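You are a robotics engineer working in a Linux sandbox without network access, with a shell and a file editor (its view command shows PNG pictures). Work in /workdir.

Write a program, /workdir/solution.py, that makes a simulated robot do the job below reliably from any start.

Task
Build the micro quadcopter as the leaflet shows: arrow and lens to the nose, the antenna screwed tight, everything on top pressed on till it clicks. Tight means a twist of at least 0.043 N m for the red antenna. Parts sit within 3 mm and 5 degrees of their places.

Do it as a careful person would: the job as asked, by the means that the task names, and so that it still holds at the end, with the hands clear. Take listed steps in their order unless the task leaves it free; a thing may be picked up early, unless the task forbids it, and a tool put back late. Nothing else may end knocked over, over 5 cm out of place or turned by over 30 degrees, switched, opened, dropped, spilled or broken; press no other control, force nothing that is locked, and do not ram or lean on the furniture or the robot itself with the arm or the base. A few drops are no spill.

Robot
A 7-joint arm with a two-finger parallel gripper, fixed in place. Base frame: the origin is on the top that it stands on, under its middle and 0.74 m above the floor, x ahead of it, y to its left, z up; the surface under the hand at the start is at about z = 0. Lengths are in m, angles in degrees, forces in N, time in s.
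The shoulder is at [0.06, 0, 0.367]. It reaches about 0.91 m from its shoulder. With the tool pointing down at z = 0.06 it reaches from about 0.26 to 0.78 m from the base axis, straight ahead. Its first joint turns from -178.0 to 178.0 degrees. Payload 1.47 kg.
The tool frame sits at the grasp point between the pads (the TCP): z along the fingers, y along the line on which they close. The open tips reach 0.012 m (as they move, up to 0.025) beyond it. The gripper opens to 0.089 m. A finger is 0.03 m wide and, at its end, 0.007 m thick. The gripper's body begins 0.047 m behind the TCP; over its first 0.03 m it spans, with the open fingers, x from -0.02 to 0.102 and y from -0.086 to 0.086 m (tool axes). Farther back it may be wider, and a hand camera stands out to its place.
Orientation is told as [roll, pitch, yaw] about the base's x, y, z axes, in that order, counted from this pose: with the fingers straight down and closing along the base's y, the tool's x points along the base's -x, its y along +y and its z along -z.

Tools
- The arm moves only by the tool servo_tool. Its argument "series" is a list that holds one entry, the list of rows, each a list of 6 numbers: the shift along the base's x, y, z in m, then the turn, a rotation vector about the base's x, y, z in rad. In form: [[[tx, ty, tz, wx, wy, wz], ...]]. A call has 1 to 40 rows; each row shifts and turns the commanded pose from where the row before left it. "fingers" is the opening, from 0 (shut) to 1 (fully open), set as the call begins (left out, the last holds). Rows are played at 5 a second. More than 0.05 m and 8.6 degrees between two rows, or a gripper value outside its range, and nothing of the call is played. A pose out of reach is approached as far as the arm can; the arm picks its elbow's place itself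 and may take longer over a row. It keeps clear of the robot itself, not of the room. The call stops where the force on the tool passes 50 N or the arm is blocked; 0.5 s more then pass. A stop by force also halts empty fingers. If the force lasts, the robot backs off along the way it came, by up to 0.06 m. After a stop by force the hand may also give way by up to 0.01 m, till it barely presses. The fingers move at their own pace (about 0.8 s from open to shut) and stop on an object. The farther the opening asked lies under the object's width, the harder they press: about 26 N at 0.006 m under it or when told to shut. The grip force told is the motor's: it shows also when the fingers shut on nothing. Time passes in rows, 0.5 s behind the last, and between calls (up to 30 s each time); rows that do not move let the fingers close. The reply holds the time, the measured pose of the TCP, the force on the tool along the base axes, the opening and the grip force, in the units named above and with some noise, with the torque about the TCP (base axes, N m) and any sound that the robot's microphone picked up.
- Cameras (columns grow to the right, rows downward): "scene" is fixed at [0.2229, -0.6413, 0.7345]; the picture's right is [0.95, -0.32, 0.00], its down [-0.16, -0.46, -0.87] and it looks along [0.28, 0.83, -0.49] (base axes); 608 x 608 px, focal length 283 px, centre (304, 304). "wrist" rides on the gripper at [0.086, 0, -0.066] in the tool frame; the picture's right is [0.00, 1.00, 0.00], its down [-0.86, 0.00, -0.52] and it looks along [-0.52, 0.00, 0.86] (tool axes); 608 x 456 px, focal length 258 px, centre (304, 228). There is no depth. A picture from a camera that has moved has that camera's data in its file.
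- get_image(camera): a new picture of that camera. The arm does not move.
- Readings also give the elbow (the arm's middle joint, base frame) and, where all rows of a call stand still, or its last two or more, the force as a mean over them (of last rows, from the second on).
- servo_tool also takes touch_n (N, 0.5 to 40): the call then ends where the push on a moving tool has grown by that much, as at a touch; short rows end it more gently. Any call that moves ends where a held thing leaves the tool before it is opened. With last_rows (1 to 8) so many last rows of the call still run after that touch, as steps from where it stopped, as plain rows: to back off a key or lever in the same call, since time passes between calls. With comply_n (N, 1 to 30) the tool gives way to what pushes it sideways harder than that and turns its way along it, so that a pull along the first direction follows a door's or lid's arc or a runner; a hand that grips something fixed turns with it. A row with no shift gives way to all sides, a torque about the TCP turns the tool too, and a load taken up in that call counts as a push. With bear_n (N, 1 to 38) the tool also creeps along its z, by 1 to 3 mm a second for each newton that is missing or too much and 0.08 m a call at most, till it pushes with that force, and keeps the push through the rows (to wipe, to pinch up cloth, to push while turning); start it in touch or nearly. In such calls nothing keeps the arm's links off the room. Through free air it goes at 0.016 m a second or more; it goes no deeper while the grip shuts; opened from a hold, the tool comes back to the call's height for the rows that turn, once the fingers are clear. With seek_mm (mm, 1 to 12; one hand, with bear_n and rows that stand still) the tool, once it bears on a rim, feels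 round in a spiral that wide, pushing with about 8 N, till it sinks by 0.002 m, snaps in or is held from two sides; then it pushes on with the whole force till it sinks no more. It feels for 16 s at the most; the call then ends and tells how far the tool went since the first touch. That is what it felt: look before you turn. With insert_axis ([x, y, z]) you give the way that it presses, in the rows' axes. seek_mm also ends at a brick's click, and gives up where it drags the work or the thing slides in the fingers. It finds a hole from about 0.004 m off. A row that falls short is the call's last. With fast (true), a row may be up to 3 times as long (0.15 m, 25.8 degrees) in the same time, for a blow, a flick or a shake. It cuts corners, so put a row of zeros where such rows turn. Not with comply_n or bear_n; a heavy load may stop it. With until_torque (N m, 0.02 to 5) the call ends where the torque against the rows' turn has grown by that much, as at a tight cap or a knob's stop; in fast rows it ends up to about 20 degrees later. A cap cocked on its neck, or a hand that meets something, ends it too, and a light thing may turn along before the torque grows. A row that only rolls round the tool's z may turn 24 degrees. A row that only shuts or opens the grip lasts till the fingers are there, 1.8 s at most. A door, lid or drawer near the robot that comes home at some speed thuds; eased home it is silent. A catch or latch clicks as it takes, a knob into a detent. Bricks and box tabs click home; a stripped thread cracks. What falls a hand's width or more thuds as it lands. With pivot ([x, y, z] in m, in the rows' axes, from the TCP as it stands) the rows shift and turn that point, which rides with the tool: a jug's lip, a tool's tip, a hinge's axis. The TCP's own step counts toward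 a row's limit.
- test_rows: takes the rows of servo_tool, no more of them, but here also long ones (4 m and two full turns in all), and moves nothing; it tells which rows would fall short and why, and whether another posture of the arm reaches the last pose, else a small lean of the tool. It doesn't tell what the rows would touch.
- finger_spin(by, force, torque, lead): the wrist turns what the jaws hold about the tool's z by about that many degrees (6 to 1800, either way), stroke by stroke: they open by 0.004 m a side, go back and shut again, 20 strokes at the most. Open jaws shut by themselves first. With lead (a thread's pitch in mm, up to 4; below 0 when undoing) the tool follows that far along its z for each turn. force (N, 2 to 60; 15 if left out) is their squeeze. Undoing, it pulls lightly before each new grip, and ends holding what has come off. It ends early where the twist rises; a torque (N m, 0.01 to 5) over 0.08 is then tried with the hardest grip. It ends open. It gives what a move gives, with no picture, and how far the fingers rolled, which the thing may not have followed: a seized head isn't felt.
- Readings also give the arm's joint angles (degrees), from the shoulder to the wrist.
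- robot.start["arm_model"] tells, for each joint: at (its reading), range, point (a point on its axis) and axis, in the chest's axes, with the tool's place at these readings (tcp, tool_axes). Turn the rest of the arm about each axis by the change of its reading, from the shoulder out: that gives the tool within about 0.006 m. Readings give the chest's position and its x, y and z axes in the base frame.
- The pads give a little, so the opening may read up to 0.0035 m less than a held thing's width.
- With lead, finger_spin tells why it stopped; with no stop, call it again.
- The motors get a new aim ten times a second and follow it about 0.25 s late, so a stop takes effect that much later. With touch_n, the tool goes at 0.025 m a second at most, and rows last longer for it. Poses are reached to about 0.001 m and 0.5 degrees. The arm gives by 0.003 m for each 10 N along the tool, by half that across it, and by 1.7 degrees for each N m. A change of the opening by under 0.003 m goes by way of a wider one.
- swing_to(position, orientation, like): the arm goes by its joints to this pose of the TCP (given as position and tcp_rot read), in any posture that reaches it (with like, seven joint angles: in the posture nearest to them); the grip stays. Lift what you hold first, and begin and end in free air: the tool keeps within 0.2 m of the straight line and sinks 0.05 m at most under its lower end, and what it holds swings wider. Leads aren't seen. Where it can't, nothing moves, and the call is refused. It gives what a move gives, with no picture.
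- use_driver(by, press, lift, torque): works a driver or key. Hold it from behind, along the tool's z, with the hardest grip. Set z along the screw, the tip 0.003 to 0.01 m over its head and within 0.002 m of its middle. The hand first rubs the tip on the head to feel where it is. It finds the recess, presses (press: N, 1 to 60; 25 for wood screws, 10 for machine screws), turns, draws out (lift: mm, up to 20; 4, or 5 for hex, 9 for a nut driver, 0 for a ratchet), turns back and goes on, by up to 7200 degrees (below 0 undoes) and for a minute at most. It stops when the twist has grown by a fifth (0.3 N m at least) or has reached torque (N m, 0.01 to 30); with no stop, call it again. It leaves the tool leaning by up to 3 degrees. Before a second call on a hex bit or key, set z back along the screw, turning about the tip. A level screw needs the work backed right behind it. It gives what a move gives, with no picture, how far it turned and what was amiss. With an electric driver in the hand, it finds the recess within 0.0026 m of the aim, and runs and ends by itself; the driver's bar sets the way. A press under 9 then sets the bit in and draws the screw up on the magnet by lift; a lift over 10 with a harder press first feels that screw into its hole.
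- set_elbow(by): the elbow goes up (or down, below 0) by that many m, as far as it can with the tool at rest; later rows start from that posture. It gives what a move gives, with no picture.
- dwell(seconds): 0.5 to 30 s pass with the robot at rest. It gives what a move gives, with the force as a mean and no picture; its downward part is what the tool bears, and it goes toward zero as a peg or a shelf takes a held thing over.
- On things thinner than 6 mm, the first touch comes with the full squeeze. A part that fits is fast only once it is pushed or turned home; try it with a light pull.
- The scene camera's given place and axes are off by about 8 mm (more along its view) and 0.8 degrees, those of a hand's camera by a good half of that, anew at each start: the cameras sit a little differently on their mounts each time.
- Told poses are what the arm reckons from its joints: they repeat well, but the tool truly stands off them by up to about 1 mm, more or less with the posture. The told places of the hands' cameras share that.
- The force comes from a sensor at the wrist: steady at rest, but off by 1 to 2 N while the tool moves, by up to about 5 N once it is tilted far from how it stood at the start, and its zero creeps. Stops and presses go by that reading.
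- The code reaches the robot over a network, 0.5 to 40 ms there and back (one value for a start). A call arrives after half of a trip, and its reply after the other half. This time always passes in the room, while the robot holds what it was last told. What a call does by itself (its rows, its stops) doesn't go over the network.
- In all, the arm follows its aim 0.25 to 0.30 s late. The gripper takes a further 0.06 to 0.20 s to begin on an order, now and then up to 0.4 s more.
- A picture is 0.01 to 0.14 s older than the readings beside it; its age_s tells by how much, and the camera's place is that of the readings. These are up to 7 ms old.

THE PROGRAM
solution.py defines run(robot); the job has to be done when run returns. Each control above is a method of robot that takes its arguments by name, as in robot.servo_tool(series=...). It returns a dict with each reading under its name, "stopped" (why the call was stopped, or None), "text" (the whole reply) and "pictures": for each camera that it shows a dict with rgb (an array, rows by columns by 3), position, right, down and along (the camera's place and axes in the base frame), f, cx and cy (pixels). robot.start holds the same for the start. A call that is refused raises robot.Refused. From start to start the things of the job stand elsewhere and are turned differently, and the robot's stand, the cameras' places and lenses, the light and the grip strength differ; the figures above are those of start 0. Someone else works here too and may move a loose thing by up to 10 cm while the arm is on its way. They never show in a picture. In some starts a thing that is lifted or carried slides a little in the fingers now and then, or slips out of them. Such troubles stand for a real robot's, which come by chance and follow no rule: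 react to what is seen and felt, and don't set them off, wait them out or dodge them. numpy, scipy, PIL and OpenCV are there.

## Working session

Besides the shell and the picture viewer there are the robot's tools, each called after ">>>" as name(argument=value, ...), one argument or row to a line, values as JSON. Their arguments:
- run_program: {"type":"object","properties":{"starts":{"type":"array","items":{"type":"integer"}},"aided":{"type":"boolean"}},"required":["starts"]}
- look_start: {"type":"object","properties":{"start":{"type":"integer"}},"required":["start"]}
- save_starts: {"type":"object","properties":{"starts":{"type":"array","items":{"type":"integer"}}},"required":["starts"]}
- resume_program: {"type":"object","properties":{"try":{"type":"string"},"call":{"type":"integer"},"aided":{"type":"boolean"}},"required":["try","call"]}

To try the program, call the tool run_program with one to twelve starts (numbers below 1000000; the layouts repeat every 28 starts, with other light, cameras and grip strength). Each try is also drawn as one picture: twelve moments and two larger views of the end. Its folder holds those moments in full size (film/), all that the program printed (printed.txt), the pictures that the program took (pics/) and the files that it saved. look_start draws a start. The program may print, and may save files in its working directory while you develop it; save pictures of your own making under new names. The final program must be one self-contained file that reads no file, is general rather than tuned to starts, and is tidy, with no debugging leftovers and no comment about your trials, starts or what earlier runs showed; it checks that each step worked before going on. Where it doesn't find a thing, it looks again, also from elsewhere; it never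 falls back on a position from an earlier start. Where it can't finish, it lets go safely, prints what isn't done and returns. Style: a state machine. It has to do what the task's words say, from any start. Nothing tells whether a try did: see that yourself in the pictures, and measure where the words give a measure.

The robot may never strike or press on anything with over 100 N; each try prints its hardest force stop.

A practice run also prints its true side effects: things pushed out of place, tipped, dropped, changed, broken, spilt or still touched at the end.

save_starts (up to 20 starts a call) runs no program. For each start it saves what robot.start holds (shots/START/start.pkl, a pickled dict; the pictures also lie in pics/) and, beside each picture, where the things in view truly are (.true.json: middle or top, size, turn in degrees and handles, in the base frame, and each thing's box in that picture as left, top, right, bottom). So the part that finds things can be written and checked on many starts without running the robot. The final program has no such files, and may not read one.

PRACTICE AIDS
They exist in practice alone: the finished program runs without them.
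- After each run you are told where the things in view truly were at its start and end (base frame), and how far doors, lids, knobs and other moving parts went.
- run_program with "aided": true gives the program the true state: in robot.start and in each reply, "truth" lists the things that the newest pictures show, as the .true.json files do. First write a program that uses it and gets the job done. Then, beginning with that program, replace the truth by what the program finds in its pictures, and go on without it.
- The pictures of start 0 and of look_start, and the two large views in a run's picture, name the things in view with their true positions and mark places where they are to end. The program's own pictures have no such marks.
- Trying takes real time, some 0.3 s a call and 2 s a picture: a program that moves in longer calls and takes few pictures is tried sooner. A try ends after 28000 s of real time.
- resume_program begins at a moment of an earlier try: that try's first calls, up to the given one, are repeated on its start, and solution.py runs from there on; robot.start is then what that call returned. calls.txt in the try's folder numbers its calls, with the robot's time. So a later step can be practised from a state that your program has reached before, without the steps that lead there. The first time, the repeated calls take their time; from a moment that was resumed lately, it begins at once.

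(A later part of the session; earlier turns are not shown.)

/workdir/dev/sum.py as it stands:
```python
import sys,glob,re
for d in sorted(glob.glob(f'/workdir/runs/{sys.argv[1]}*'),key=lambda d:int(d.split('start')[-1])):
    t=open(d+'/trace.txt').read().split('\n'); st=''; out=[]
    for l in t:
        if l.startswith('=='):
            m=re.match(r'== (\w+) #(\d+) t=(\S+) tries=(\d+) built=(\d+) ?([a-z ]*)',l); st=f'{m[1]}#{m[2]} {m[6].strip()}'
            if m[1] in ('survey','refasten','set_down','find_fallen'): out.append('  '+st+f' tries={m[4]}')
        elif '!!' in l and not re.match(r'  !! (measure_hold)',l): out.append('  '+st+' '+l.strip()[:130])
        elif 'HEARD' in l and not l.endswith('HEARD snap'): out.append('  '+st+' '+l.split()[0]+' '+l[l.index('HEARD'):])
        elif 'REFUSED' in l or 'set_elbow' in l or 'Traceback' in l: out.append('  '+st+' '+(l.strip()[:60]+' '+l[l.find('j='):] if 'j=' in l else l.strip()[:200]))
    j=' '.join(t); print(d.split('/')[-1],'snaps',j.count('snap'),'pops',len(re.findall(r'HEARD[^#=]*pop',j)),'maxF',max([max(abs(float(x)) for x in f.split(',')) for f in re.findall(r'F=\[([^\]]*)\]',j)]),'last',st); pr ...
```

>>> run_program(
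  starts=[85,86,87,89,90,91,92,95,96,97,98,99],
)

```text
start 85: the program ran to its end; ended at 764 s after 482 calls; force stops 0; side effects: none; picture: runs/035_start85/film.png
truly, at the start (base frame, m): green flight controller middle [0.632, 0.305, 0.025], turned 153.0 degrees; blue camera middle [0.377, 0.188, 0.028], turned 94.0 degrees; yellow cover middle [0.758, 0.302, 0.013], turned -72.0 degrees; slim purple battery middle [0.616, 0.229, 0.028], turned 62.0 degrees; red antenna middle [0.531, 0.313, 0.048], turned -50.0 degrees; white duct middle [0.241, 0.124, 0.023], turned 10.0 degrees; white duct middle [0.303, 0.225, 0.029], turned -29.0 degrees; white duct middle [0.148, 0.345, 0.029], turned -93.0 degrees; white duct middle [0.285, 0.305, 0.029], turned 0.0 degrees; orange propeller middle [0.539, 0.378, 0.025], turned 42.0 degrees; orange propeller middle [0.479, 0.379, 0.025], turned -23.0 degrees; green propeller middle [0.635, 0.123, 0.007], turned -144.0 degrees; green propeller middle [0.46, 0.133, 0.02], turned -91.0 degrees; carbon frame middle [0.425, 0.28, 0.042], turned 0.0 degrees; blue jig board middle [0.425, 0.28, 0.017], turned 0.0 degrees
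truly, at the end (base frame, m): blue camera middle [0.425, 0.228, 0.047], turned -1.0 degrees; yellow cover middle [0.425, 0.28, 0.05], turned 0.0 degrees; slim purple battery middle [0.425, 0.28, 0.066], turned 0.0 degrees; red antenna middle [0.425, 0.327, 0.072], turned -40.0 degrees; white duct middle [0.475, 0.322, 0.048], turned -1.0 degrees; white duct middle [0.375, 0.238, 0.048], turned 1.0 degrees; white duct middle [0.375, 0.322, 0.048], turned 0.0 degrees; white duct middle [0.475, 0.238, 0.048], turned 120.0 degrees; orange propeller middle [0.475, 0.322, 0.058], turned 0.0 degrees; orange propeller middle [0.375, 0.238, 0.058], turned 0.0 degrees; green propeller middle [0.475, 0.238, 0.058], turned -180.0 degrees; green propeller middle [0.375, 0.322, 0.058], turned -180.0 degrees; carbon frame middle [0.425, 0.28, 0.042], turned 0.0 degrees; blue jig board middle [0.425, 0.28, 0.017], turned 0.0 degrees; quadcopter leaflet middle [0.436, 0.565, 0.133], turned 1.0 degrees
GRIP: the antenna slipped out of the fingers
SEAT: the duct slipped out of the fingers
GRIP: the fingers missed the green propeller
The quadcopter is built.
clock 764.2 calls 482 cpu 70 rss 310

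start 86: the program ran to its end; ended at 754 s after 451 calls; force stops 0; side effects: none; picture: runs/035_start86/film.png
truly, at the start (base frame, m): green flight controller middle [0.568, 0.11, 0.007], turned 21.0 degrees; blue camera middle [0.476, 0.185, 0.028], turned -116.0 degrees; yellow cover middle [0.509, 0.287, 0.031], turned 123.0 degrees; slim purple battery middle [0.607, 0.264, 0.028], turned 149.0 degrees; red antenna middle [0.175, 0.16, 0.027], turned -86.0 degrees; white duct middle [0.202, 0.245, 0.029], turned -22.0 degrees; white duct middle [0.266, 0.102, 0.011], turned 90.0 degrees; white duct middle [0.085, 0.305, 0.029], turned 0.0 degrees; white duct middle [0.261, 0.381, 0.029], turned -86.0 degrees; orange propeller middle [0.659, 0.313, 0.007], turned -62.0 degrees; orange propeller middle [0.271, 0.182, 0.025], turned 15.0 degrees; green propeller middle [0.126, 0.229, 0.025], turned 132.0 degrees; green propeller middle [0.337, 0.115, 0.007], turned -119.0 degrees; carbon frame middle [0.325, 0.28, 0.042], turned 0.0 degrees; blue jig board middle [0.325, 0.28, 0.017], turned 0.0 degrees; quadcopter leaflet middle [0.316, 0.544, 0.133], turned 3.0 degrees
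truly, at the end (base frame, m): blue camera middle [0.326, 0.228, 0.047], turned 0.0 degrees; yellow cover middle [0.326, 0.28, 0.05], turned -180.0 degrees; slim purple battery middle [0.326, 0.28, 0.066], turned 0.0 degrees; red antenna middle [0.326, 0.327, 0.072], turned 163.0 degrees; white duct middle [0.376, 0.322, 0.048], turned 1.0 degrees; white duct middle [0.376, 0.238, 0.048], turned 114.0 degrees; white duct middle [0.276, 0.322, 0.048], turned -120.0 degrees; white duct middle [0.276, 0.238, 0.048], turned 1.0 degrees; orange propeller middle [0.376, 0.322, 0.058], turned 0.0 degrees; orange propeller middle [0.276, 0.238, 0.058], turned 0.0 degrees; green propeller middle [0.376, 0.238, 0.058], turned 2.0 degrees; green propeller middle [0.276, 0.322, 0.058], turned 180.0 degrees; carbon frame middle [0.326, 0.28, 0.042], turned 0.0 degrees; blue jig board middle [0.325, 0.28, 0.017], turned 0.0 degrees; quadcopter leaflet middle [0.316, 0.544, 0.133], turned 3.0 degrees
GRIP: the fingers missed the duct
The quadcopter is built.
clock 754.0 calls 451 cpu 72 rss 308

start 87: the program ran to its end; ended at 777 s after 498 calls; force stops 0; side effects: none; picture: runs/035_start87/film.png
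truly, at the start (base frame, m): green flight controller middle [0.616, 0.145, 0.025], turned 93.0 degrees; blue camera middle [0.262, 0.181, 0.01], turned -113.0 degrees; yellow cover middle [0.229, -0.024, 0.013], turned -60.0 degrees; slim purple battery middle [0.319, -0.131, 0.01], turned 146.0 degrees; red antenna middle [0.351, 0.25, 0.03], turned -150.0 degrees; white duct middle [0.693, 0.218, 0.029], turned -48.0 degrees; white duct middle [0.625, 0.314, 0.029], turned 123.0 degrees; white duct middle [0.782, 0.31, 0.026], turned -17.0 degrees; white duct middle [0.451, 0.343, 0.023], turned -73.0 degrees; orange propeller middle [0.453, 0.262, 0.025], turned -133.0 degrees; orange propeller middle [0.291, 0.113, 0.025], turned -58.0 degrees; green propeller middle [0.401, 0.105, 0.025], turned 80.0 degrees; green propeller middle [0.567, 0.073, 0.025], turned -141.0 degrees; carbon frame middle [0.499, 0.173, 0.042], turned -135.0 degrees; blue jig board middle [0.499, 0.173, 0.017], turned -135.0 degrees; quadcopter leaflet middle [0.676, -0.035, 0.133], turned -136.0 degrees
truly, at the end (base frame, m): blue camera middle [0.462, 0.21, 0.047], turned -135.0 degrees; yellow cover middle [0.499, 0.173, 0.05], turned -135.0 degrees; slim purple battery middle [0.499, 0.173, 0.066], turned -136.0 degrees; red antenna middle [0.532, 0.14, 0.072], turned -170.0 degrees; white duct middle [0.504, 0.239, 0.048], turned -15.0 degrees; white duct middle [0.493, 0.108, 0.048], turned 105.0 degrees; white duct middle [0.434, 0.168, 0.048], turned -134.0 degrees; white duct middle [0.564, 0.179, 0.048], turned 105.0 degrees; orange propeller middle [0.504, 0.239, 0.058], turned -152.0 degrees; orange propeller middle [0.493, 0.108, 0.058], turned 45.0 degrees;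 green propeller middle [0.564, 0.179, 0.058], turned 45.0 degrees; green propeller middle [0.434, 0.168, 0.058], turned -135.0 degrees; carbon frame middle [0.499, 0.173, 0.042], turned -135.0 degrees; blue jig board middle [0.499, 0.173, 0.017], turned -135.0 degrees; quadcopter leaflet middle [0.676, -0.035, 0.133], turned -136.0 degrees
GRIP: the duct has been moved
INSPECT: the duct is not where it was seen
SEAT: the duct slipped out of the fingers
The quadcopter is built.
clock 776.6 calls 498 cpu 70 rss 309

start 89: the program ran to its end; ended at 668 s after 419 calls; force stops 0; side effects: none; picture: runs/035_start89/film.png
truly, at the start (base frame, m): green flight controller middle [0.688, 0.105, 0.007], turned -3.0 degrees; blue camera middle [0.323, 0.233, 0.028], turned 155.0 degrees; yellow cover middle [0.769, 0.335, 0.013], turned -91.0 degrees; slim purple battery middle [0.563, 0.112, 0.01], turned 53.0 degrees; red antenna middle [0.17, 0.319, 0.048], turned -84.0 degrees; white duct middle [0.185, 0.205, 0.029], turned 0.0 degrees; white duct middle [0.305, 0.131, 0.025], turned 20.0 degrees; white duct middle [0.41, 0.081, 0.011], turned -66.0 degrees; white duct middle [0.316, 0.341, 0.029], turned 176.0 degrees; orange propeller middle [0.727, 0.237, 0.007], turned 98.0 degrees; orange propeller middle [0.573, 0.243, 0.025], turned -164.0 degrees; green propeller middle [0.768, 0.242, 0.007], turned -98.0 degrees; green propeller middle [0.632, 0.265, 0.025], turned -88.0 degrees; carbon frame middle [0.425, 0.28, 0.042], turned 0.0 degrees; quadcopter leaflet middle [0.437, 0.547, 0.133], turned -1.0 degrees; blue jig board middle [0.425, 0.28, 0.017], turned 0.0 degrees
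truly, at the end (base frame, m): blue camera middle [0.425, 0.229, 0.047], turned -1.0 degrees; yellow cover middle [0.425, 0.28, 0.05], turned 0.0 degrees; slim purple battery middle [0.425, 0.28, 0.066], turned -1.0 degrees; red antenna middle [0.425, 0.327, 0.072], turned -111.0 degrees; white duct middle [0.475, 0.238, 0.048], turned -4.0 degrees; white duct middle [0.375, 0.322, 0.048], turned 142.0 degrees; white duct middle [0.475, 0.322, 0.048], turned 120.0 degrees; white duct middle [0.375, 0.238, 0.048], turned 120.0 degrees; orange propeller middle [0.475, 0.322, 0.058], turned -179.0 degrees; orange propeller middle [0.375, 0.238, 0.058], turned 180.0 degrees; green propeller middle [0.475, 0.238, 0.058], turned 0.0 degrees; green propeller middle [0.375, 0.322, 0.058], turned -180.0 degrees; carbon frame middle [0.425, 0.28, 0.042], turned 0.0 degrees; quadcopter leaflet middle [0.437, 0.547, 0.133], turned -1.0 degrees; blue jig board middle [0.425, 0.28, 0.017], turned 0.0 degrees
The quadcopter is built.
clock 668.1 calls 419 cpu 62 rss 309

start 90: the program ran to its end; ended at 718 s after 445 calls; force stops 0; side effects: none; picture: runs/035_start90/film.png
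truly, at the start (base frame, m): green flight controller middle [0.62, 0.108, 0.007], turned -58.0 degrees; blue camera middle [0.607, 0.177, 0.028], turned 46.0 degrees; yellow cover middle [0.756, 0.108, 0.013], turned -141.0 degrees; slim purple battery middle [0.518, 0.141, 0.028], turned -136.0 degrees; red antenna middle [0.397, 0.167, 0.048], turned -134.0 degrees; white duct middle [0.235, 0.205, 0.029], turned 0.0 degrees; white duct middle [0.593, 0.367, 0.029], turned 155.0 degrees; white duct middle [0.345, 0.086, 0.011], turned -43.0 degrees; white duct middle [0.314, 0.347, 0.029], turned 28.0 degrees; orange propeller middle [0.428, 0.083, 0.007], turned 132.0 degrees; orange propeller middle [0.826, 0.296, 0.007], turned 90.0 degrees; green propeller middle [0.687, 0.191, 0.025], turned 159.0 degrees; green propeller middle [0.462, 0.368, 0.025], turned -166.0 degrees
truly, at the end (base frame, m): blue camera middle [0.476, 0.228, 0.047], turned 2.0 degrees; yellow cover middle [0.475, 0.28, 0.05], turned 0.0 degrees; slim purple battery middle [0.475, 0.28, 0.066], turned 1.0 degrees; red antenna middle [0.475, 0.327, 0.072], turned 114.0 degrees; white duct middle [0.525, 0.238, 0.048], turned 121.0 degrees; white duct middle [0.425, 0.322, 0.048], turned 120.0 degrees; white duct middle [0.525, 0.322, 0.048], turned 125.0 degrees; white duct middle [0.425, 0.238, 0.048], turned 0.0 degrees; orange propeller middle [0.425, 0.238, 0.058], turned -180.0 degrees; orange propeller middle [0.525, 0.322, 0.058], turned -179.0 degrees; green propeller middle [0.525, 0.238, 0.058], turned 180.0 degrees; green propeller middle [0.425, 0.322, 0.058], turned 180.0 degrees; carbon frame middle [0.475, 0.28, 0.042], turned 0.0 degrees; quadcopter leaflet middle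 [0.49, 0.537, 0.133], turned -1.0 degrees; blue jig board middle [0.475, 0.28, 0.017], turned 0.0 degrees
The quadcopter is built.
clock 717.7 calls 445 cpu 69 rss 304

start 91: the program ran to its end; ended at 823 s after 511 calls; force stops 0; side effects: none; picture: runs/035_start91/film.png
truly, at the start (base frame, m): green flight controller middle [0.723, 0.18, 0.025], turned -19.0 degrees; blue camera middle [0.802, 0.163, 0.01], turned -78.0 degrees; yellow cover middle [0.723, 0.068, 0.017], turned -66.0 degrees; slim purple battery middle [0.667, 0.168, 0.028], turned 177.0 degrees; red antenna middle [0.398, 0.331, 0.048], turned -177.0 degrees; white duct middle [0.425, 0.063, 0.02], turned -129.0 degrees; white duct middle [0.308, 0.05, 0.011], turned -113.0 degrees; white duct middle [0.317, 0.166, 0.029], turned -47.0 degrees; white duct middle [0.319, 0.333, 0.029], turned -24.0 degrees; orange propeller middle [0.801, 0.257, 0.007], turned 101.0 degrees; orange propeller middle [0.762, 0.363, 0.025], turned 113.0 degrees; green propeller middle [0.517, 0.073, 0.007], turned 166.0 degrees; green propeller middle [0.497, 0.346, 0.025], turned 114.0 degrees; carbon frame middle [0.475, 0.23, 0.042], turned 0.0 degrees; blue jig board middle [0.475, 0.23, 0.017], turned 0.0 degrees
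truly, at the end (base frame, m): blue camera middle [0.475, 0.178, 0.047], turned 0.0 degrees; yellow cover middle [0.475, 0.229, 0.05], turned 0.0 degrees; slim purple battery middle [0.475, 0.229, 0.066], turned 1.0 degrees; red antenna middle [0.475, 0.276, 0.072], turned 167.0 degrees; white duct middle [0.525, 0.188, 0.048], turned -120.0 degrees; white duct middle [0.525, 0.272, 0.048], turned -119.0 degrees; white duct middle [0.425, 0.271, 0.048], turned -120.0 degrees; white duct middle [0.425, 0.187, 0.048], turned 124.0 degrees; orange propeller middle [0.425, 0.187, 0.058], turned 0.0 degrees; orange propeller middle [0.525, 0.272, 0.058], turned -178.0 degrees; green propeller middle [0.525, 0.188, 0.058], turned -180.0 degrees; green propeller middle [0.425, 0.271, 0.058], turned 0.0 degrees; carbon frame middle [0.475, 0.229, 0.042], turned 0.0 degrees; quadcopter leaflet middle [0.499, 0.502, 0.133], turned 1.0 degrees; blue jig board middle [0.475, 0.23, 0.017], turned 0.0 degrees
SEAT: the camera slipped out of the fingers
GRIP: the fingers missed the battery
INSPECT: the battery is not where it was seen
The quadcopter is built.
clock 823.0 calls 511 cpu 64 rss 311

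start 92: the program ran to its end; ended at 695 s after 450 calls; force stops 0; side effects: none; picture: runs/035_start92/film.png
truly, at the start (base frame, m): green flight controller middle [0.508, 0.032, 0.025], turned -156.0 degrees; blue camera middle [0.396, -0.238, 0.01], turned -154.0 degrees; yellow cover middle [0.6, -0.127, 0.031], turned -131.0 degrees; slim purple battery middle [0.439, -0.223, 0.028], turned -138.0 degrees; red antenna middle [0.306, 0.074, 0.048], turned -15.0 degrees; white duct middle [0.24, 0.049, 0.029], turned -45.0 degrees; white duct middle [0.298, -0.062, 0.029], turned -104.0 degrees; white duct middle [0.368, 0.155, 0.029], turned -71.0 degrees; white duct middle [0.41, 0.045, 0.029], turned 89.0 degrees; orange propeller middle [0.702, -0.132, 0.025], turned 168.0 degrees; orange propeller middle [0.578, -0.294, 0.025], turned 145.0 degrees; green propeller middle [0.35, -0.145, 0.025], turned 45.0 degrees; green propeller middle [0.741, -0.238, 0.007], turned -160.0 degrees; carbon frame middle [0.463, -0.067, 0.042], turned -45.0 degrees; blue jig board middle [0.463, -0.067, 0.017], turned -45.0 degrees
truly, at the end (base frame, m): blue camera middle [0.427, -0.104, 0.047], turned -45.0 degrees; yellow cover middle [0.463, -0.068, 0.05], turned -45.0 degrees; slim purple battery middle [0.463, -0.068, 0.066], turned -45.0 degrees; red antenna middle [0.497, -0.034, 0.072], turned -155.0 degrees; white duct middle [0.398, -0.062, 0.048], turned 81.0 degrees; white duct middle [0.528, -0.073, 0.048], turned 75.0 degrees; white duct middle [0.458, -0.003, 0.048], turned -165.0 degrees; white duct middle [0.469, -0.133, 0.048], turned -165.0 degrees; orange propeller middle [0.398, -0.062, 0.058], turned 135.0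 degrees; orange propeller middle [0.528, -0.073, 0.058], turned 134.0 degrees; green propeller middle [0.458, -0.003, 0.058], turned -45.0 degrees; green propeller middle [0.469, -0.133, 0.058], turned 135.0 degrees; carbon frame middle [0.463, -0.068, 0.042], turned -45.0 degrees; blue jig board middle [0.463, -0.067, 0.017], turned -45.0 degrees; quadcopter leaflet middle [0.588, 0.199, 0.133], turned -44.0 degrees
The quadcopter is built.
clock 694.6 calls 450 cpu 59 rss 309

start 95: the program ran to its end; ended at 654 s after 415 calls; force stops 0; side effects: none; picture: runs/035_start95/film.png
truly, at the start (base frame, m): green flight controller middle [0.764, 0.168, 0.025], turned 0.0 degrees; blue camera middle [0.486, 0.332, 0.028], turned 98.0 degrees; yellow cover middle [0.4, 0.219, 0.031], turned -49.0 degrees; slim purple battery middle [0.527, 0.119, 0.028], turned -104.0 degrees; red antenna middle [0.354, 0.342, 0.048], turned -94.0 degrees; white duct middle [0.285, 0.155, 0.029], turned 0.0 degrees; white duct middle [0.342, 0.074, 0.023], turned -43.0 degrees; white duct middle [0.275, 0.32, 0.029], turned 72.0 degrees; white duct middle [0.466, 0.04, 0.011], turned 168.0 degrees; orange propeller middle [0.408, 0.142, 0.025], turned -9.0 degrees; orange propeller middle [0.799, 0.242, 0.025], turned -45.0 degrees; green propeller middle [0.614, 0.128, 0.025], turned -47.0 degrees; green propeller middle [0.759, 0.352, 0.025], turned 89.0 degrees; carbon frame middle [0.525, 0.23, 0.042], turned 0.0 degrees; blue jig board middle [0.525, 0.23, 0.017], turned 0.0 degrees
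truly, at the end (base frame, m): blue camera middle [0.525, 0.178, 0.047], turned -2.0 degrees; yellow cover middle [0.525, 0.23, 0.05], turned 0.0 degrees; slim purple battery middle [0.525, 0.23, 0.066], turned 0.0 degrees; red antenna middle [0.525, 0.277, 0.072], turned -109.0 degrees; white duct middle [0.475, 0.188, 0.048], turned -2.0 degrees; white duct middle [0.575, 0.188, 0.048], turned 120.0 degrees; white duct middle [0.475, 0.272, 0.048], turned 0.0 degrees; white duct middle [0.575, 0.272, 0.048], turned 0.0 degrees; orange propeller middle [0.575, 0.272, 0.058], turned 0.0 degrees; orange propeller middle [0.475, 0.188, 0.058], turned -179.0 degrees; green propeller middle [0.575, 0.188, 0.058], turned -1.0 degrees; green propeller middle [0.475, 0.272, 0.058], turned -1.0 degrees; carbon frame middle [0.525, 0.23, 0.042], turned 0.0 degrees; blue jig board middle [0.525, 0.23, 0.017], turned 0.0 degrees; quadcopter leaflet middle [0.487, 0.508, 0.133], turned 0.0 degrees
The quadcopter is built.
clock 654.0 calls 415 cpu 56 rss 307

start 96: the program ran to its end; ended at 696 s after 446 calls; force stops 0; side effects: none; picture: runs/035_start96/film.png
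truly, at the start (base frame, m): green flight controller middle [0.501, 0.383, 0.025], turned 45.0 degrees; blue camera middle [0.674, 0.282, 0.028], turned -37.0 degrees; yellow cover middle [0.622, 0.35, 0.031], turned 168.0 degrees; slim purple battery middle [0.708, 0.356, 0.028], turned -166.0 degrees; red antenna middle [0.555, 0.257, 0.048], turned 71.0 degrees; white duct middle [0.252, 0.091, 0.011], turned 110.0 degrees; white duct middle [0.285, 0.205, 0.029], turned 0.0 degrees; white duct middle [0.185, 0.305, 0.029], turned 0.0 degrees; white duct middle [0.307, 0.339, 0.029], turned -56.0 degrees; orange propeller middle [0.35, 0.152, 0.025], turned 9.0 degrees; orange propeller middle [0.691, 0.184, 0.025], turned 146.0 degrees; green propeller middle [0.493, 0.175, 0.025], turned 12.0 degrees; green propeller middle [0.576, 0.101, 0.006], turned -179.0 degrees; carbon frame middle [0.425, 0.28, 0.042], turned 0.0 degrees; blue jig board middle [0.425, 0.28, 0.017], turned 0.0 degrees
truly, at the end (base frame, m): blue camera middle [0.425, 0.228, 0.047], turned 0.0 degrees; yellow cover middle [0.425, 0.28, 0.05], turned 180.0 degrees; slim purple battery middle [0.425, 0.28, 0.066], turned 0.0 degrees; red antenna middle [0.425, 0.327, 0.072], turned 87.0 degrees; white duct middle [0.475, 0.321, 0.048], turned 116.0 degrees; white duct middle [0.475, 0.237, 0.048], turned 120.0 degrees; white duct middle [0.375, 0.238, 0.048], turned 1.0 degrees; white duct middle [0.375, 0.322, 0.048], turned -120.0 degrees; orange propeller middle [0.375, 0.238, 0.058], turned 0.0 degrees; orange propeller middle [0.475, 0.321, 0.058], turned 180.0 degrees; green propeller middle [0.375, 0.322, 0.058], turned 0.0 degrees; green propeller middle [0.475, 0.237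, 0.058], turned -180.0 degrees; carbon frame middle [0.425, 0.28, 0.042], turned 0.0 degrees; blue jig board middle [0.425, 0.28, 0.017], turned 0.0 degrees; quadcopter leaflet middle [0.539, 0.545, 0.133], turned -4.0 degrees
The quadcopter is built.
clock 695.9 calls 446 cpu 60 rss 307

start 97: the program ran to its end; ended at 719 s after 439 calls; force stops 0; side effects: none; picture: runs/035_start97/film.png
truly, at the start (base frame, m): green flight controller middle [0.608, 0.041, 0.007], turned -69.0 degrees; blue camera middle [0.441, 0.059, 0.01], turned -114.0 degrees; yellow cover middle [0.72, 0.168, 0.031], turned -136.0 degrees; slim purple battery middle [0.501, 0.077, 0.021], turned -38.0 degrees; red antenna middle [0.253, 0.101, 0.048], turned 109.0 degrees; white duct middle [0.297, 0.331, 0.029], turned 175.0 degrees; white duct middle [0.287, 0.155, 0.029], turned -3.0 degrees; white duct middle [0.292, 0.238, 0.029], turned 173.0 degrees; white duct middle [0.312, 0.039, 0.011], turned -170.0 degrees; orange propeller middle [0.79, 0.278, 0.007], turned -131.0 degrees; orange propeller middle [0.725, 0.355, 0.025], turned -97.0 degrees; green propeller middle [0.618, 0.117, 0.025], turned -17.0 degrees; green propeller middle [0.606, 0.313, 0.025], turned -81.0 degrees; carbon frame middle [0.475, 0.23, 0.042], turned 0.0 degrees; blue jig board middle [0.475, 0.23, 0.017], turned 0.0 degrees; quadcopter leaflet middle [0.402, 0.503, 0.133], turned 3.0 degrees
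truly, at the end (base frame, m): blue camera middle [0.475, 0.178, 0.047], turned 0.0 degrees; yellow cover middle [0.475, 0.23, 0.05], turned 0.0 degrees; slim purple battery middle [0.475, 0.23, 0.066], turned 1.0 degrees; red antenna middle [0.475, 0.277, 0.072], turned -14.0 degrees; white duct middle [0.525, 0.188, 0.048], turned 120.0 degrees; white duct middle [0.425, 0.187, 0.048], turned 1.0 degrees; white duct middle [0.425, 0.271, 0.048], turned 120.0 degrees; white duct middle [0.525, 0.272, 0.048], turned -119.0 degrees; orange propeller middle [0.425, 0.187, 0.058], turned -6.0 degrees; orange propeller middle [0.525, 0.272, 0.058], turned 179.0 degrees; green propeller middle [0.525, 0.188, 0.058], turned 0.0 degrees; green propeller middle [0.425, 0.271, 0.058], turned -180.0 degrees; carbon frame middle [0.475, 0.23, 0.042], turned 0.0 degrees; blue jig board middle [0.475, 0.23, 0.017], turned 0.0 degrees; quadcopter leaflet middle [0.402, 0.503, 0.133], turned 3.0 degrees
The quadcopter is built.
clock 719.1 calls 439 cpu 61 rss 306

start 98: the program ran to its end; ended at 838 s after 506 calls; force stops 0; side effects: none; picture: runs/035_start98/film.png
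truly, at the start (base frame, m): green flight controller middle [0.574, 0.311, 0.025], turned 136.0 degrees; blue camera middle [0.637, 0.362, 0.028], turned -70.0 degrees; yellow cover middle [0.781, 0.219, 0.017], turned 3.0 degrees; slim purple battery middle [0.637, 0.225, 0.028], turned -88.0 degrees; red antenna middle [0.543, 0.405, 0.048], turned -43.0 degrees; white duct middle [0.363, 0.093, 0.011], turned 169.0 degrees; white duct middle [0.31, 0.202, 0.029], turned -83.0 degrees; white duct middle [0.223, 0.38, 0.029], turned -103.0 degrees; white duct middle [0.353, 0.282, 0.029], turned -3.0 degrees; orange propeller middle [0.661, 0.285, 0.025], turned 65.0 degrees; orange propeller middle [0.661, 0.104, 0.007], turned -139.0 degrees; green propeller middle [0.586, 0.091, 0.007], turned 160.0 degrees; green propeller middle [0.425, 0.199, 0.025], turned 9.0 degrees; carbon frame middle [0.475, 0.28, 0.042], turned 0.0 degrees; blue jig board middle [0.475, 0.28, 0.017], turned 0.0 degrees; quadcopter leaflet middle [0.493, 0.56, 0.133], turned -2.0 degrees
truly, at the end (base frame, m): blue camera middle [0.475, 0.228, 0.047], turned 0.0 degrees; yellow cover middle [0.475, 0.279, 0.05], turned 180.0 degrees; slim purple battery middle [0.475, 0.279, 0.066], turned 0.0 degrees; red antenna middle [0.475, 0.326, 0.072], turned -30.0 degrees; white duct middle [0.525, 0.321, 0.048], turned 1.0 degrees; white duct middle [0.425, 0.321, 0.048], turned -120.0 degrees; white duct middle [0.525, 0.237, 0.048], turned 0.0 degrees; white duct middle [0.425, 0.237, 0.048], turned 0.0 degrees; orange propeller middle [0.661, 0.285, 0.025], turned 65.0 degrees; orange propeller middle [0.425, 0.237, 0.058], turned 180.0 degrees; green propeller middle [0.425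, 0.321, 0.058], turned 180.0 degrees; green propeller middle [0.425, 0.199, 0.025], turned 9.0 degrees; carbon frame middle [0.475, 0.279, 0.042], turned 0.0 degrees; quadcopter leaflet middle [0.493, 0.56, 0.133], turned -2.0 degrees; blue jig board middle [0.475, 0.28, 0.017], turned 0.0 degrees
GRIP: the green propeller has been moved
GRIP: the green propeller has been moved
GRIP: the green propeller has been moved
GRIP: the green propeller has been moved
GRIP: the green propeller has been moved
GRIP: the green propeller has been moved
GRIP: the green propeller has been moved
GRIP: the green propeller has been moved
GRIP: the green propeller has been moved
GRIP: the green propeller has been moved
GRIP: the green propeller has been moved
GRIP: the green propeller has been moved
GRIP: the green propeller has been moved
Not done: green propeller, orange propeller.
clock 838.3 calls 506 cpu 77 rss 309

start 99: the program ran to its end; ended at 665 s after 414 calls; force stops 0; side effects: none; picture: runs/035_start99/film.png
truly, at the start (base frame, m): green flight controller middle [0.755, 0.331, 0.025], turned 144.0 degrees; blue camera middle [0.599, 0.098, 0.028], turned -180.0 degrees; yellow cover middle [0.793, 0.138, 0.013], turned 58.0 degrees; slim purple battery middle [0.744, 0.047, 0.01], turned 162.0 degrees; red antenna middle [0.332, 0.299, 0.048], turned 156.0 degrees; white duct middle [0.235, 0.155, 0.029], turned 0.0 degrees; white duct middle [0.502, 0.076, 0.023], turned 37.0 degrees; white duct middle [0.231, 0.304, 0.029], turned -156.0 degrees; white duct middle [0.335, 0.125, 0.029], turned -46.0 degrees; orange propeller middle [0.522, 0.326, 0.025], turned -16.0 degrees; orange propeller middle [0.636, 0.045, 0.007], turned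 120.0 degrees; green propeller middle [0.821, 0.32, 0.007], turned -131.0 degrees; green propeller middle [0.668, 0.215, 0.025], turned 107.0 degrees; carbon frame middle [0.475, 0.23, 0.042], turned 0.0 degrees; blue jig board middle [0.475, 0.23, 0.017], turned 0.0 degrees
truly, at the end (base frame, m): blue camera middle [0.475, 0.178, 0.047], turned -1.0 degrees; yellow cover middle [0.475, 0.23, 0.05], turned -180.0 degrees; slim purple battery middle [0.475, 0.23, 0.066], turned 0.0 degrees; red antenna middle [0.475, 0.277, 0.072], turned 138.0 degrees; white duct middle [0.525, 0.188, 0.048], turned 0.0 degrees; white duct middle [0.525, 0.272, 0.048], turned 5.0 degrees; white duct middle [0.425, 0.272, 0.048], turned 121.0 degrees; white duct middle [0.425, 0.188, 0.048], turned 1.0 degrees; orange propeller middle [0.425, 0.188, 0.058], turned 0.0 degrees; orange propeller middle [0.525, 0.272, 0.058], turned 161.0 degrees; green propeller middle [0.525, 0.188, 0.058], turned -179.0 degrees; green propeller middle [0.425, 0.272, 0.058], turned 0.0 degrees; carbon frame middle [0.475, 0.23, 0.042], turned 0.0 degrees; blue jig board middle [0.475, 0.23, 0.017], turned 0.0 degrees; quadcopter leaflet middle [0.577, 0.505, 0.133], turned -1.0 degrees
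The quadcopter is built.
clock 665.1 calls 414 cpu 52 rss 305
```

```bash
cd /workdir && python dev/sum.py 035 | grep -v set_elbow | head -80; cat tr.sh; grep -n "has been moved" runs/035_start98/trace.txt | head
```

```text
035_start85 snaps 11 pops 0 maxF 10.8 last finish#480 
  grip#152 antenna !! grip: the antenna slipped out of the fingers
  find_fallen#160 antenna tries=1
  seat#255 duct !! seat: the duct slipped out of the fingers
  find_fallen#257 duct tries=1
  grip#395 green propeller !! grip: the fingers missed the green propeller
035_start86 snaps 12 pops 1 maxF 12.0 last finish#449 
  seat#130 battery #138 HEARD pop
  refasten#140  tries=0
  set_down#170 antenna tries=0
  grip#280 duct !! grip: the fingers missed the duct
035_start87 snaps 11 pops 0 maxF 11.2 last finish#496 
  grip#246 duct !! grip: the duct has been moved
  set_down#271 duct tries=1
  inspect#313 duct !! inspect: the duct is not where it was seen
  seat#343 duct !! seat: the duct slipped out of the fingers
  find_fallen#345 duct tries=2
035_start89 snaps 11 pops 0 maxF 10.7 last finish#417 
035_start90 snaps 12 pops 1 maxF 10.4 last finish#442 
  seat#139 battery #147 HEARD snap, pop
  refasten#150  tries=0
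035_start91 snaps 11 pops 0 maxF 11.7 last finish#508 
  set_down#86 camera tries=0
  seat#109 camera !! seat: the camera slipped out of the fingers
  find_fallen#111 camera tries=2
  set_down#139 camera tries=2
  grip#206 battery !! grip: the fingers missed the battery
  inspect#215 battery !! inspect: the battery is not where it was seen
035_start92 snaps 12 pops 1 maxF 10.6 last finish#448 
  seat#142 battery #150 HEARD pop
  refasten#152  tries=0
035_start95 snaps 11 pops 0 maxF 10.4 last finish#413 
035_start96 snaps 12 pops 1 maxF 11.1 last finish#444 
  seat#133 battery #142 HEARD pop
  refasten#145  tries=0
  set_down#382 green propeller tries=0
035_start97 snaps 11 pops 0 maxF 10.4 last finish#436 
  set_down#158 antenna tries=0
035_start98 snaps 9 pops 0 maxF 10.9 last finish#504 green propeller
  set_down#107 cover tries=0
  grip#380 green propeller !! grip: the green propeller has been moved
  grip#390 green propeller !! grip: the green propeller has been moved
  grip#400 green propeller !! grip: the green propeller has been moved
  grip#410 green propeller !! grip: the green propeller has been moved
  grip#420 green propeller !! grip: the green propeller has been moved
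  grip#430 green propeller !! grip: the green propeller has been moved
  grip#440 green propeller !! grip: the green propeller has been moved
  grip#450 green propeller !! grip: the green propeller has been moved
  grip#460 green propeller !! grip: the green propeller has been moved
  grip#470 green propeller !! grip: the green propeller has been moved
  grip#480 green propeller !! grip: the green propeller has been moved
  grip#490 green propeller !! grip: the green propeller has been moved
  grip#500 green propeller !! grip: the green propeller has been moved
035_start99 snaps 11 pops 0 maxF 11.3 last finish#412 
#!/bin/sh
# tr.sh RUN from to : compact trace
grep -v 'image$' runs/$1/trace.txt | sed -e 's/servo_tool //; s/stopped in row \([0-9]*\): the force on the tool changed by as much as was asked; the commanded pose now lies/touch r\1/; s/; the commanded pose is now the measured one//; s/ *{} */ /; s/, /,/g' -e "s/'//g" | awk -v a=$2 -v b=$3 '{ if (match($0,/#[0-9]+/)) n=substr($0,RSTART+1,RLENGTH-1)+0; if (n>=a && n<=b) print }' | cut -c1-${4:-200}
466:  !! grip: the green propeller has been moved
479:  !! grip: the green propeller has been moved
492:  !! grip: the green propeller has been moved
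505:  !! grip: the green propeller has been moved
518:  !! grip: the green propeller has been moved
531:  !! grip: the green propeller has been moved
544:  !! grip: the green propeller has been moved
557:  !! grip: the green propeller has been moved
570:  !! grip: the green propeller has been moved
583:  !! grip: the green propeller has been moved
```

```bash
cd /workdir && cat src/i_builder.py
```

```text
# ----------------------------------------------------------------------------------- state machine

NEAR, WIDE = .175, .33
TWIST, THREAD_MM = .058, .7
ENGAGED = .003
MOST_TRIES = 24
ROCKING = MM * np.array([(0, 0, 1.5), (3, 0, 1.5), (-3, 0, 1.5), (0, 3, 1.5), (0, -3, 1.5)])
NUDGES = MM * np.array([(0, 0, 0), (0, 0, 0), (1.3, 0, 0), (-1.3, 0, 0), (0, 1, 0), (0, -1, 0)])


class State(Enum):
    FIND_FRAME = auto()
    REFIND_FRAME = auto()
    SURVEY = auto()
    CHOOSE = auto()
    INSPECT = auto()
    GRIP = auto()
    SEAT = auto()
    SCREW = auto()
    CHECK = auto()
    REFASTEN = auto()
    UNFASTEN = auto()
    SET_DOWN = auto()
    FIND_FALLEN = auto()
    FINISH = auto()


class Slip(Setback):
    """The held part has left the fingers."""


class Builder:
    """Each state is the method of the same name, which returns the state to go to."""

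    def __init__(self, robot):
        self.robot, self.arm = robot, Arm(robot)
        self.steps = list(leaflet_steps())   # those that are still to do
        self.room = self.item = self.plan = None
        self.hold = None       # the held part's pose in the tool's frame
        self.views = []        # the latest pictures of the part in hand
        self.failed = []       # the tool poses of grips that didn't work
        self.tries = self.surveys = 0
        self.snaps = 0         # the snaps heard before the fingers last closed on a part
        self.tight = False     # whether the antenna has taken the full twist
        self.jolted = False    # whether the hand has worked on the build since the frame was last seen in place
        self.clearing = False  # whether the part in hand is only taken out of another one's way
        self.lost_catches = 0  # those that have let go and could not be closed again

    def run(self, state=State.FIND_FRAME):
        while state is not State.FINISH and self.tries <= MOST_TRIES:
            try:
                state = getattr(self, state.name.lower())()
            except (Setback, self.robot.Refused) as trouble:
                print(f'{state.name}: {trouble}')
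                state = self.recover(trouble)
        self.finish()

    def recover(self, trouble):
        self.tries += 1
        if self.room is None:
            return State.FIND_FRAME
        if isinstance(trouble, Slip):
            return State.FIND_FALLEN
        return State.CHOOSE if self.hold is None else State.SET_DOWN

    @property
    def step(self):
        return self.steps[0]

    @property
    def clicked(self):
        return self.arm.snaps > self.snaps

    @property
    def open_catches(self):
        due = sum(item.kind.joint is Joint.CATCH for item in self.room.built)
        return due - self.arm.snaps + len(self.arm.pops)

    def needed(self, kind):
        return sum(step.kind is kind for step in self.steps)

    def due(self, item):
        """Whether a part is to go on now."""
        return not self.clearing and any(step.kind is item.kind for step in self.steps[:1])

    def step_of(self, item, steps):
        """The one of these steps on whose seat a part is."""
        return min((step for step in steps if step.kind is item.kind),
                   key=lambda step: apart(self.room.frame @ step.seat, item.pose)[0])

    def planner(self):
        return Planner(self.arm, self.room, self.item)

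    # moves

    def move(self, poses, stride=.04, **options):
        """Follows the poses and returns why that was stopped, if it was. Notices a part that slips out."""
        stopped = self.arm.follow(poses, stride, **options)
        if self.hold is not None and ('left the tool' in str(stopped) or self.arm.opening < self.plan.width - .006):
            self.item.pose, self.hold = self.arm.tool @ self.hold, None
            raise Slip(f'the {self.item.kind.name} slipped out of the fingers')
        return stopped

    def rise(self, height, stride=.01, **options):
        return self.move([shift(height * Z) @ self.arm.tool], stride, **options)

    def take_route(self, goals, opening=None):
        """Goes to the first of the goals to which there is a clear way; returns whether there was one."""
        planner = Planner(self.arm, self.room, self.item if self.hold is not None else None)
        options = {} if opening is None else {'fingers': opening / FULL_OPENING}
        for goal in goals:
            way = planner.route(goal, max(opening or 0, self.arm.opening), self.hold)
            if way:
                if self.move(way, **options):
                    self.rise(.03, touch_n=10)
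                    raise Setback('the arm was stopped on its way')
                return True
        return False

    def travel(self, goals, opening=None):
        if self.arm.contortion > 35:
            self.arm.raise_elbow()
        if self.arm.contortion > 50:
            self.straighten()
        goals = list(islice(goals, 6))
        if not self.take_route(goals, opening):
            self.rise(.03, touch_n=5)
            if not self.take_route(goals, opening):
                raise Setback('no clear way')

    def straighten(self):
        """Lifts the hand high over the frame, where the arm can swing back into its usual posture."""
        turns = sorted(range(-150, 151, 60), key=lambda turned: abs(turned - heading(self.arm.tool)))
        if not self.take_route(map(self.room.perch, turns)):
            self.rise(max(.3 - self.arm.tool[2, 3], .01), .02, touch_n=5)
        self.arm.swing(self.room.perch())

    def arrive(self, goal, stride, touch):
        """Goes straight to goal, feeling its way; returns how far short of it the tool came to rest."""
        for _ in range(2):
            if self.move([goal], stride, touch_n=touch) or apart(self.arm.tool, goal)[0] < 1.2 * MM:
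                break
        return apart(self.arm.tool, goal)[0]

    def close_on_part(self):
        """Takes the planned grip from where the hand waits."""
        item, plan = self.item, self.plan
        tool = item.pose @ plan.tool
        if self.arm.objection([tool]):
            raise Setback(f'the arm does not reach the {item.kind.name}')
        self.snaps = self.arm.snaps
        self.jolted |= self.room.on_build(item.centre)
        arrived = self.arrive(tool, .005, 4) < .003
        if arrived:
            self.arm.set_opening(0)
        if not arrived or abs(self.arm.opening - plan.width) > max(.3 * plan.width * plan.askew, .0035):
            self.arm.set_opening(plan.opening)
            self.move([shift(plan.way) @ tool], .01)
            raise Setback(f'the fingers missed the {item.kind.name}')
        if plan.askew:
            plan.width = min(plan.width, self.arm.opening)
        off = inverse(self.arm.tool) @ tool
        self.hold = shift(-origin(off)[1] * Y) @ off @ inverse(plan.tool)

    def grip_seated(self):
        self.plan = next(self.planner().grips(self.item, slant_cost), None)
        if self.plan is None:
            raise Setback(f'there is no grip on the seated {self.item.kind.name}')
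        self.arm.set_opening(self.plan.opening)
        self.travel([shift(self.plan.way) @ self.item.pose @ self.plan.tool])
        self.close_on_part()

    def height_over(self, seat):
        return (self.arm.tool @ self.hold)[2, 3] - (self.room.frame @ seat)[2, 3]

    def press(self, seat, most):
        """Pushes the held part down in short steps, giving way sideways, until it clicks or the push is at most."""
        unloaded = self.arm.force
        for _ in range(40):
            push = self.arm.force - unloaded
            if self.clicked or push[2] > (most if self.height_over(seat) < .0045 else min(most, 10)):
                break
            self.arm.urge(MM * np.r_[.1 * push[:2], -.7])
        if push[2] > 3.5:
            self.arm.urge(origin(self.arm.tool) - origin(self.arm.aim))

    def let_go(self, opening, way):
        self.item.pose, self.hold = self.arm.tool @ self.hold, None
        self.arm.set_opening(opening)
        self.move([shift(way) @ self.arm.tool], .01)

    # looking

    def look_at(self, target, distance, earlier=()):
        self.travel(self.planner().viewpoints(target, distance, earlier), FULL_OPENING)
        return self.arm.look()

    def look_around(self, target, distance, count):
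        views = []
        for _ in range(count):
            views.append(self.look_at(target, distance, views))
        return views

    def look_over(self):
        """Pictures of the whole work place, taken from other places each time."""
        self.item, views = None, []
        shifts = [(0, -.07, .05), (.07, .05, -.11), (-.06, -.14, 0)]
        along, *across = shifts[self.surveys % len(shifts)]
        self.surveys += 1
        for k, x in enumerate(np.linspace(-.28, .28, 5) + along):
            target = origin(self.room.jig @ shift((x, across[k % 2], -.01)))
            with suppress(Setback):
                views.append(self.look_at(target, WIDE, views[-1:] if self.surveys > 1 else ()))
        return views

    def discover(self, views):
        for kind in dict.fromkeys(step.kind for step in self.steps):
            self.room.discover(kind, self.needed(kind), views)

    def measure_hold(self, view):
        """Fits the held part in the picture; returns how far it has moved in the fingers, and turned."""
        guesses = [self.hold, inverse(self.plan.held)] if self.plan.askew else [self.hold]
        hold, score = best_fit(fit_in_hand(self.item.kind.shape, view, guess) for guess in guesses)
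        moved, turned = apart(self.hold, hold)
        if score < (MATCH / 2 if moved < 1.5 * MM else MATCH - .12):
            raise Setback(f'the {self.item.kind.name} is not in the fingers as it should be')
        self.hold = hold
        return moved, turned

    def measure_frame(self, view):
        room = self.room
        hiding = room.build()[1:] + [(self.item.kind.shape, view.tool @ self.hold)]
        frame, score = polish(room.frame_shape, [Sight(view, hiding)], room.frame,
                              (.001, .001, .0002, .0003, .0003, .01), (4, 2.5, 1.5, 1.5))
        if score > MATCH - .15:
            room.move_frame(shift((room.frame[2, 3] - frame[2, 3]) * Z) @ frame)

    # states

    def find_frame(self):
        pictures = self.robot.start['pictures']
        if self.tries:
            side = turn(Z, [45, -45, 0, 90, -90][self.tries % 5])
            self.arm.swing(side @ shift((.5, 0, .42)) @ turn(Z, 180) @ FINGERS_DOWN)
            pictures = {name: self.robot.get_image(camera=name)['pictures'][name] for name in pictures}
        room = Room(find_board([View(p, camera_pose(p), 0, np.eye(4)) for p in pictures.values()]))
        self.arm.set_opening(FULL_OPENING)
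        self.arm.swing(room.perch())
        self.arm.balance_white(room.frame)
        top = self.arm.look()
        if room.find_frame(top) < MATCH / 2:
            raise Setback('the frame is not in the picture')
        self.room = room
        try:
            wide = [top] + self.look_over()
            room.find_leaflet(wide)
            near = self.look_around(origin(room.frame) + .01 * Z, NEAR + .01, 3)
            mount, score = room.fit_frame(near, wide)
            if score < MATCH:
                raise Setback('the pictures of the frame disagree')
        except Setback:
            self.room = None
            raise
        self.arm.mount, self.tries = mount, 0
        room.find_leaflet(wide)
        self.discover(wide + near[:1])
        return State.CHOOSE

    def refind_frame(self):
        self.item, views = None, []
        for _ in range(4):
            views.append(self.look_at(origin(self.room.frame) + .01 * Z, NEAR + .01, views))
            if len(views) > 1 and self.room.follow_frame(views[-2:]):
                self.jolted = False
                self.discover(views)
                return State.CHOOSE
        print('The frame has left its nest.')
        return State.FINISH

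    def survey(self):
        self.tries += 2
        self.discover(self.look_over())
        return State.CHOOSE

    def choose(self):
        self.clearing = False
        if self.jolted:
            return State.REFIND_FRAME
        if self.arm.pops and self.open_catches > self.lost_catches:
            return State.REFASTEN
        if not self.steps:
            return State.FINISH
        items = self.room.strays() or [item for item in self.room.loose if item.kind is self.step.kind]
        self.item = max(items, key=lambda item: item.score - item.trouble, default=None)
        return State.INSPECT if items else State.SURVEY

    def inspect(self):
        room, item = self.room, self.item
        self.views = views = []
        fits = [(item.pose, 0)]
        with suppress(Setback):
            views.append(self.look_at(item.centre, NEAR))
            for _ in range(3):
                views.append(self.look_at(item.centre, NEAR, views))
                fits = room.identify(item.kind, room.sights(views, item.centre, item), item.centre, [item.pose])
                if fits[0][1] < MATCH / 2 or not item.kind.in_doubt(fits):
                    break
        found = fits[0][1] > MATCH
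        if found:
            (item.pose, item.score), item.near = fits[0], True
        else:
            room.dismiss(item)
        room.refresh(views, item)
        self.discover(views)
        if not found:
            raise Setback(f'the {item.kind.name} is not where it was seen')
        return State.GRIP if self.clearing or item in (room.strays() or [item]) else State.CHOOSE

    def grip(self):
        room, item = self.room, self.item
        self.clearing |= any(stray is not item for stray in room.strays())
        self.plan = plan = self.planner().grip_for(self.step if self.due(item) else None, self.failed)
        if plan is None:
            return self.make_room()
        self.failed.append(item.pose @ plan.tool)
        item.trouble += .2
        self.arm.set_opening(plan.opening)
        self.travel([shift(plan.way) @ item.pose @ plan.tool])
        if not room.confirm(item, self.arm.look(), self.views):
            self.failed.pop()
            raise Setback(f'the {item.kind.name} has been moved')
        self.close_on_part()
        self.failed.pop()
        if self.clicked:
            self.let_go(plan.opening, plan.way)
            return State.CHECK
        if item.kind.joint is Joint.THREAD and apart(room.frame @ self.step.seat, item.pose)[0] < item.kind.lead:
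            return State.SCREW
        self.move([shift(plan.lift) @ item.pose @ plan.tool], .01)
        self.measure_hold(self.arm.look())
        return State.SEAT if plan.direct else State.SET_DOWN

    def make_room(self):
        """Turns to the part that is nearest to one that can't be gripped. If that is seated, it comes off again."""
        room, blocked = self.room, self.item
        blocked.trouble += .2
        self.item = room.hindrance(blocked) if self.due(blocked) or blocked in room.strays() else None
        if self.item is None:
            raise Setback(f'there is no grip on the {blocked.kind.name}')
        self.tries += 1
        self.clearing = True
        return State.INSPECT if self.item in room.loose else State.UNFASTEN

    def unfasten(self):
        """Takes a seated duct off. It is rocked until its catch lets go, or it would lift the frame as well."""
        room, item, pops = self.room, self.item, len(self.arm.pops)
        item.trouble += .5
        self.grip_seated()
        seated, tool = item.pose, self.arm.tool
        for rocking in ROCKING:
            if len(self.arm.pops) == pops:
                self.move([shift(rocking) @ tool], .001, touch_n=8)
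        if len(self.arm.pops) == pops:
            self.move([tool], .001, touch_n=8)
            self.let_go(self.plan.opening, self.plan.way)
            item.pose = seated
            raise Setback(f'the {item.kind.name} does not come off')
        undone = self.step_of(item, leaflet_steps())
        self.steps = [step for step in leaflet_steps() if step in self.steps or step is undone]
        room.built.remove(item)
        room.loose.append(item)
        self.move(shift([ROCKING[0], STANDOFF * Z]) @ tool, .004)
        return State.SET_DOWN

    def seat(self):
        kind, width = self.step.kind, self.plan.width
        choice = self.planner().seat_for(self.step, inverse(self.hold), width, -1.5 * MM)
        if choice is None:
            raise Setback(f'the {kind.name} cannot go to its seat as it is held')
        seat, way = choice

        def above(height):
            return shift(height * Z) @ self.room.frame @ seat @ inverse(self.hold)

        self.jolted = True
        self.travel([above(kind.lead + .012)])
        for nudge in NUDGES:
            view = self.arm.look()
            moved, turned = self.measure_hold(view)
            if moved > .003 or turned > 6:
                self.tries += 1
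                return State.SEAT
            self.measure_frame(view)
            nudge = shift(self.arm.tool[:3, :3] @ nudge * (1, 1, 0))
            self.arrive(nudge @ above(kind.lead + .002), .004, 3)
            if kind.joint is Joint.THREAD:
                self.move([nudge @ above(-.001)], .001, touch_n=3)
                if self.height_over(seat) < kind.lead - 1.5 * MM:
                    return State.SCREW
            else:
                self.move([nudge @ above(.002)], .001, touch_n=3)
                if self.fasten(seat):
                    self.let_go(width + RELEASE, way)
                    return State.CHECK
            self.rise(kind.lead + .012 - self.height_over(seat), .006)
        raise Setback(f'the {kind.name} does not go onto its seat')

    def fasten(self, seat):
        """Presses the held part home. One that jams just short of it is let fall straight, and pressed again."""
        kind = self.item.kind
        self.press(seat, kind.push)
        engaged = self.height_over(seat) < ENGAGED
        if kind.joint is Joint.PINS:
            return engaged
        if engaged and not self.clicked:
            self.arm.set_opening(self.plan.width + RELEASE)
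            self.arm.set_opening(0)
            self.press(seat, kind.push)
        return self.clicked

    def screw(self):
        """Starts the thread without letting go, then spins the antenna on until it has twice taken the twist."""
        stud, grip_height = origin(self.room.frame @ self.step.seat), self.arm.tool[2, 3]
        turns = np.arange(10, 140, 10)
        self.move(shift(stud - np.outer(turns / 360, THREAD_MM * MM * Z)) @ turn(Z, -turns) @ shift(-stud)
                  @ self.arm.tool, until_torque=1.5 * TWIST)
        self.let_go(self.plan.width + 1.5 * RELEASE, 0 * Z)
        stops = 0
        for degrees in (540, 720, 360, 360, 360, 360, 360):
            self.move([shift([*stud[:2], grip_height]) @ turn(Z, yaw(self.arm.tool)) @ FINGERS_DOWN], .002, touch_n=3)
            stopped = str(self.arm.spin(degrees, torque=TWIST, lead=THREAD_MM, force=15))
            if 'hold nothing' in stopped:
                raise Slip('the antenna has fallen off its stud')
            stops = stops + 1 if 'twist' in stopped else 0
            if stops == 2:
                break
        self.tight = stops == 2
        self.rise(STANDOFF)
        return State.CHECK

    def check(self):
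        room, item = self.room, self.item
        step = self.step_of(item, self.steps)
        seats = room.frame @ step.seats
        item.pose = seats[apart(seats, item.pose)[1].argmin()]
        fast = self.tight if item.kind.joint is Joint.THREAD else self.clicked
        seated = (room.on_seat(item, [self.arm.look()], fast)
                  or room.on_seat(item, self.look_around(item.centre, NEAR, 2), fast))
        if not seated or not (fast or item.kind.joint is Joint.PINS):
            raise Setback(f'the {item.kind.name} is not fast on its seat')
        self.steps.remove(step)
        room.loose.remove(item)
        room.built.append(item)
        self.item, self.failed, self.tries, self.jolted = None, [], 0, False
        return State.CHOOSE

    def refasten(self):
        """Grips and lightly presses the parts around the place where a catch let go, until one clicks."""
        suspects = [item for item in self.room.built if item.kind.joint is Joint.CATCH]
        for self.item in sorted(suspects, key=lambda item: norm(item.centre - self.arm.pops[-1]))[:5]:
            seated = self.item.pose
            with suppress(Setback):
                self.grip_seated()
                self.press(inverse(self.room.frame) @ seated, 4)
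                self.let_go(self.plan.opening, self.plan.way)
            self.item.pose = seated
            if self.open_catches <= self.lost_catches:
                return State.CHOOSE
        self.lost_catches += 1
        return State.CHOOSE

    def set_down(self):
        self.tries += 1
        for _ in range(3):
            tool, way = self.planner().rest_for(inverse(self.hold), self.plan.width)
            self.travel([shift(.025 * Z) @ tool])
            moved = turned = 0
            with suppress(Setback):
                moved, turned = self.measure_hold(self.arm.look())
            if moved < 1.5 * MM and turned < 1.5:
                break
        if not self.move([shift(.003 * Z) @ tool], .004, touch_n=3):
            self.move([shift(-.001 * Z) @ tool], .001, touch_n=2)
        self.let_go(self.plan.width + 2 * RELEASE, way)
        self.item.near, self.failed = False, []
        return State.INSPECT if self.due(self.item) and not self.jolted else State.CHOOSE

    def find_fallen(self):
        below = self.item.centre
        below[2] = self.room.ground_height(below) + .01
        self.room.loose.remove(self.item)
        self.item, self.failed = None, []
        self.rise(.03, touch_n=5)
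        self.discover(self.look_around(below, (NEAR + WIDE) / 2, 2))
        return State.CHOOSE

    def finish(self):
        if self.hold is not None:
            with suppress(Setback, self.robot.Refused):
                self.set_down()
        if self.hold is not None:
            with suppress(Setback):
                self.rise(-self.arm.tool[2, 3], .003, touch_n=3)
                self.let_go(self.plan.width + RELEASE, STANDOFF * Z)
        if self.room:
            with suppress(Setback, self.robot.Refused):
                self.item = None
                self.travel(self.planner().viewpoints(origin(self.room.frame), WIDE, ()), FULL_OPENING)
        undone = [step.kind.name for step in self.steps] + ['a catch that has let go'] * self.lost_catches
        print(f'Not done: {", ".join(undone)}.' if undone else 'The quadcopter is built.')


def run(robot):
    Builder(robot).run()
```

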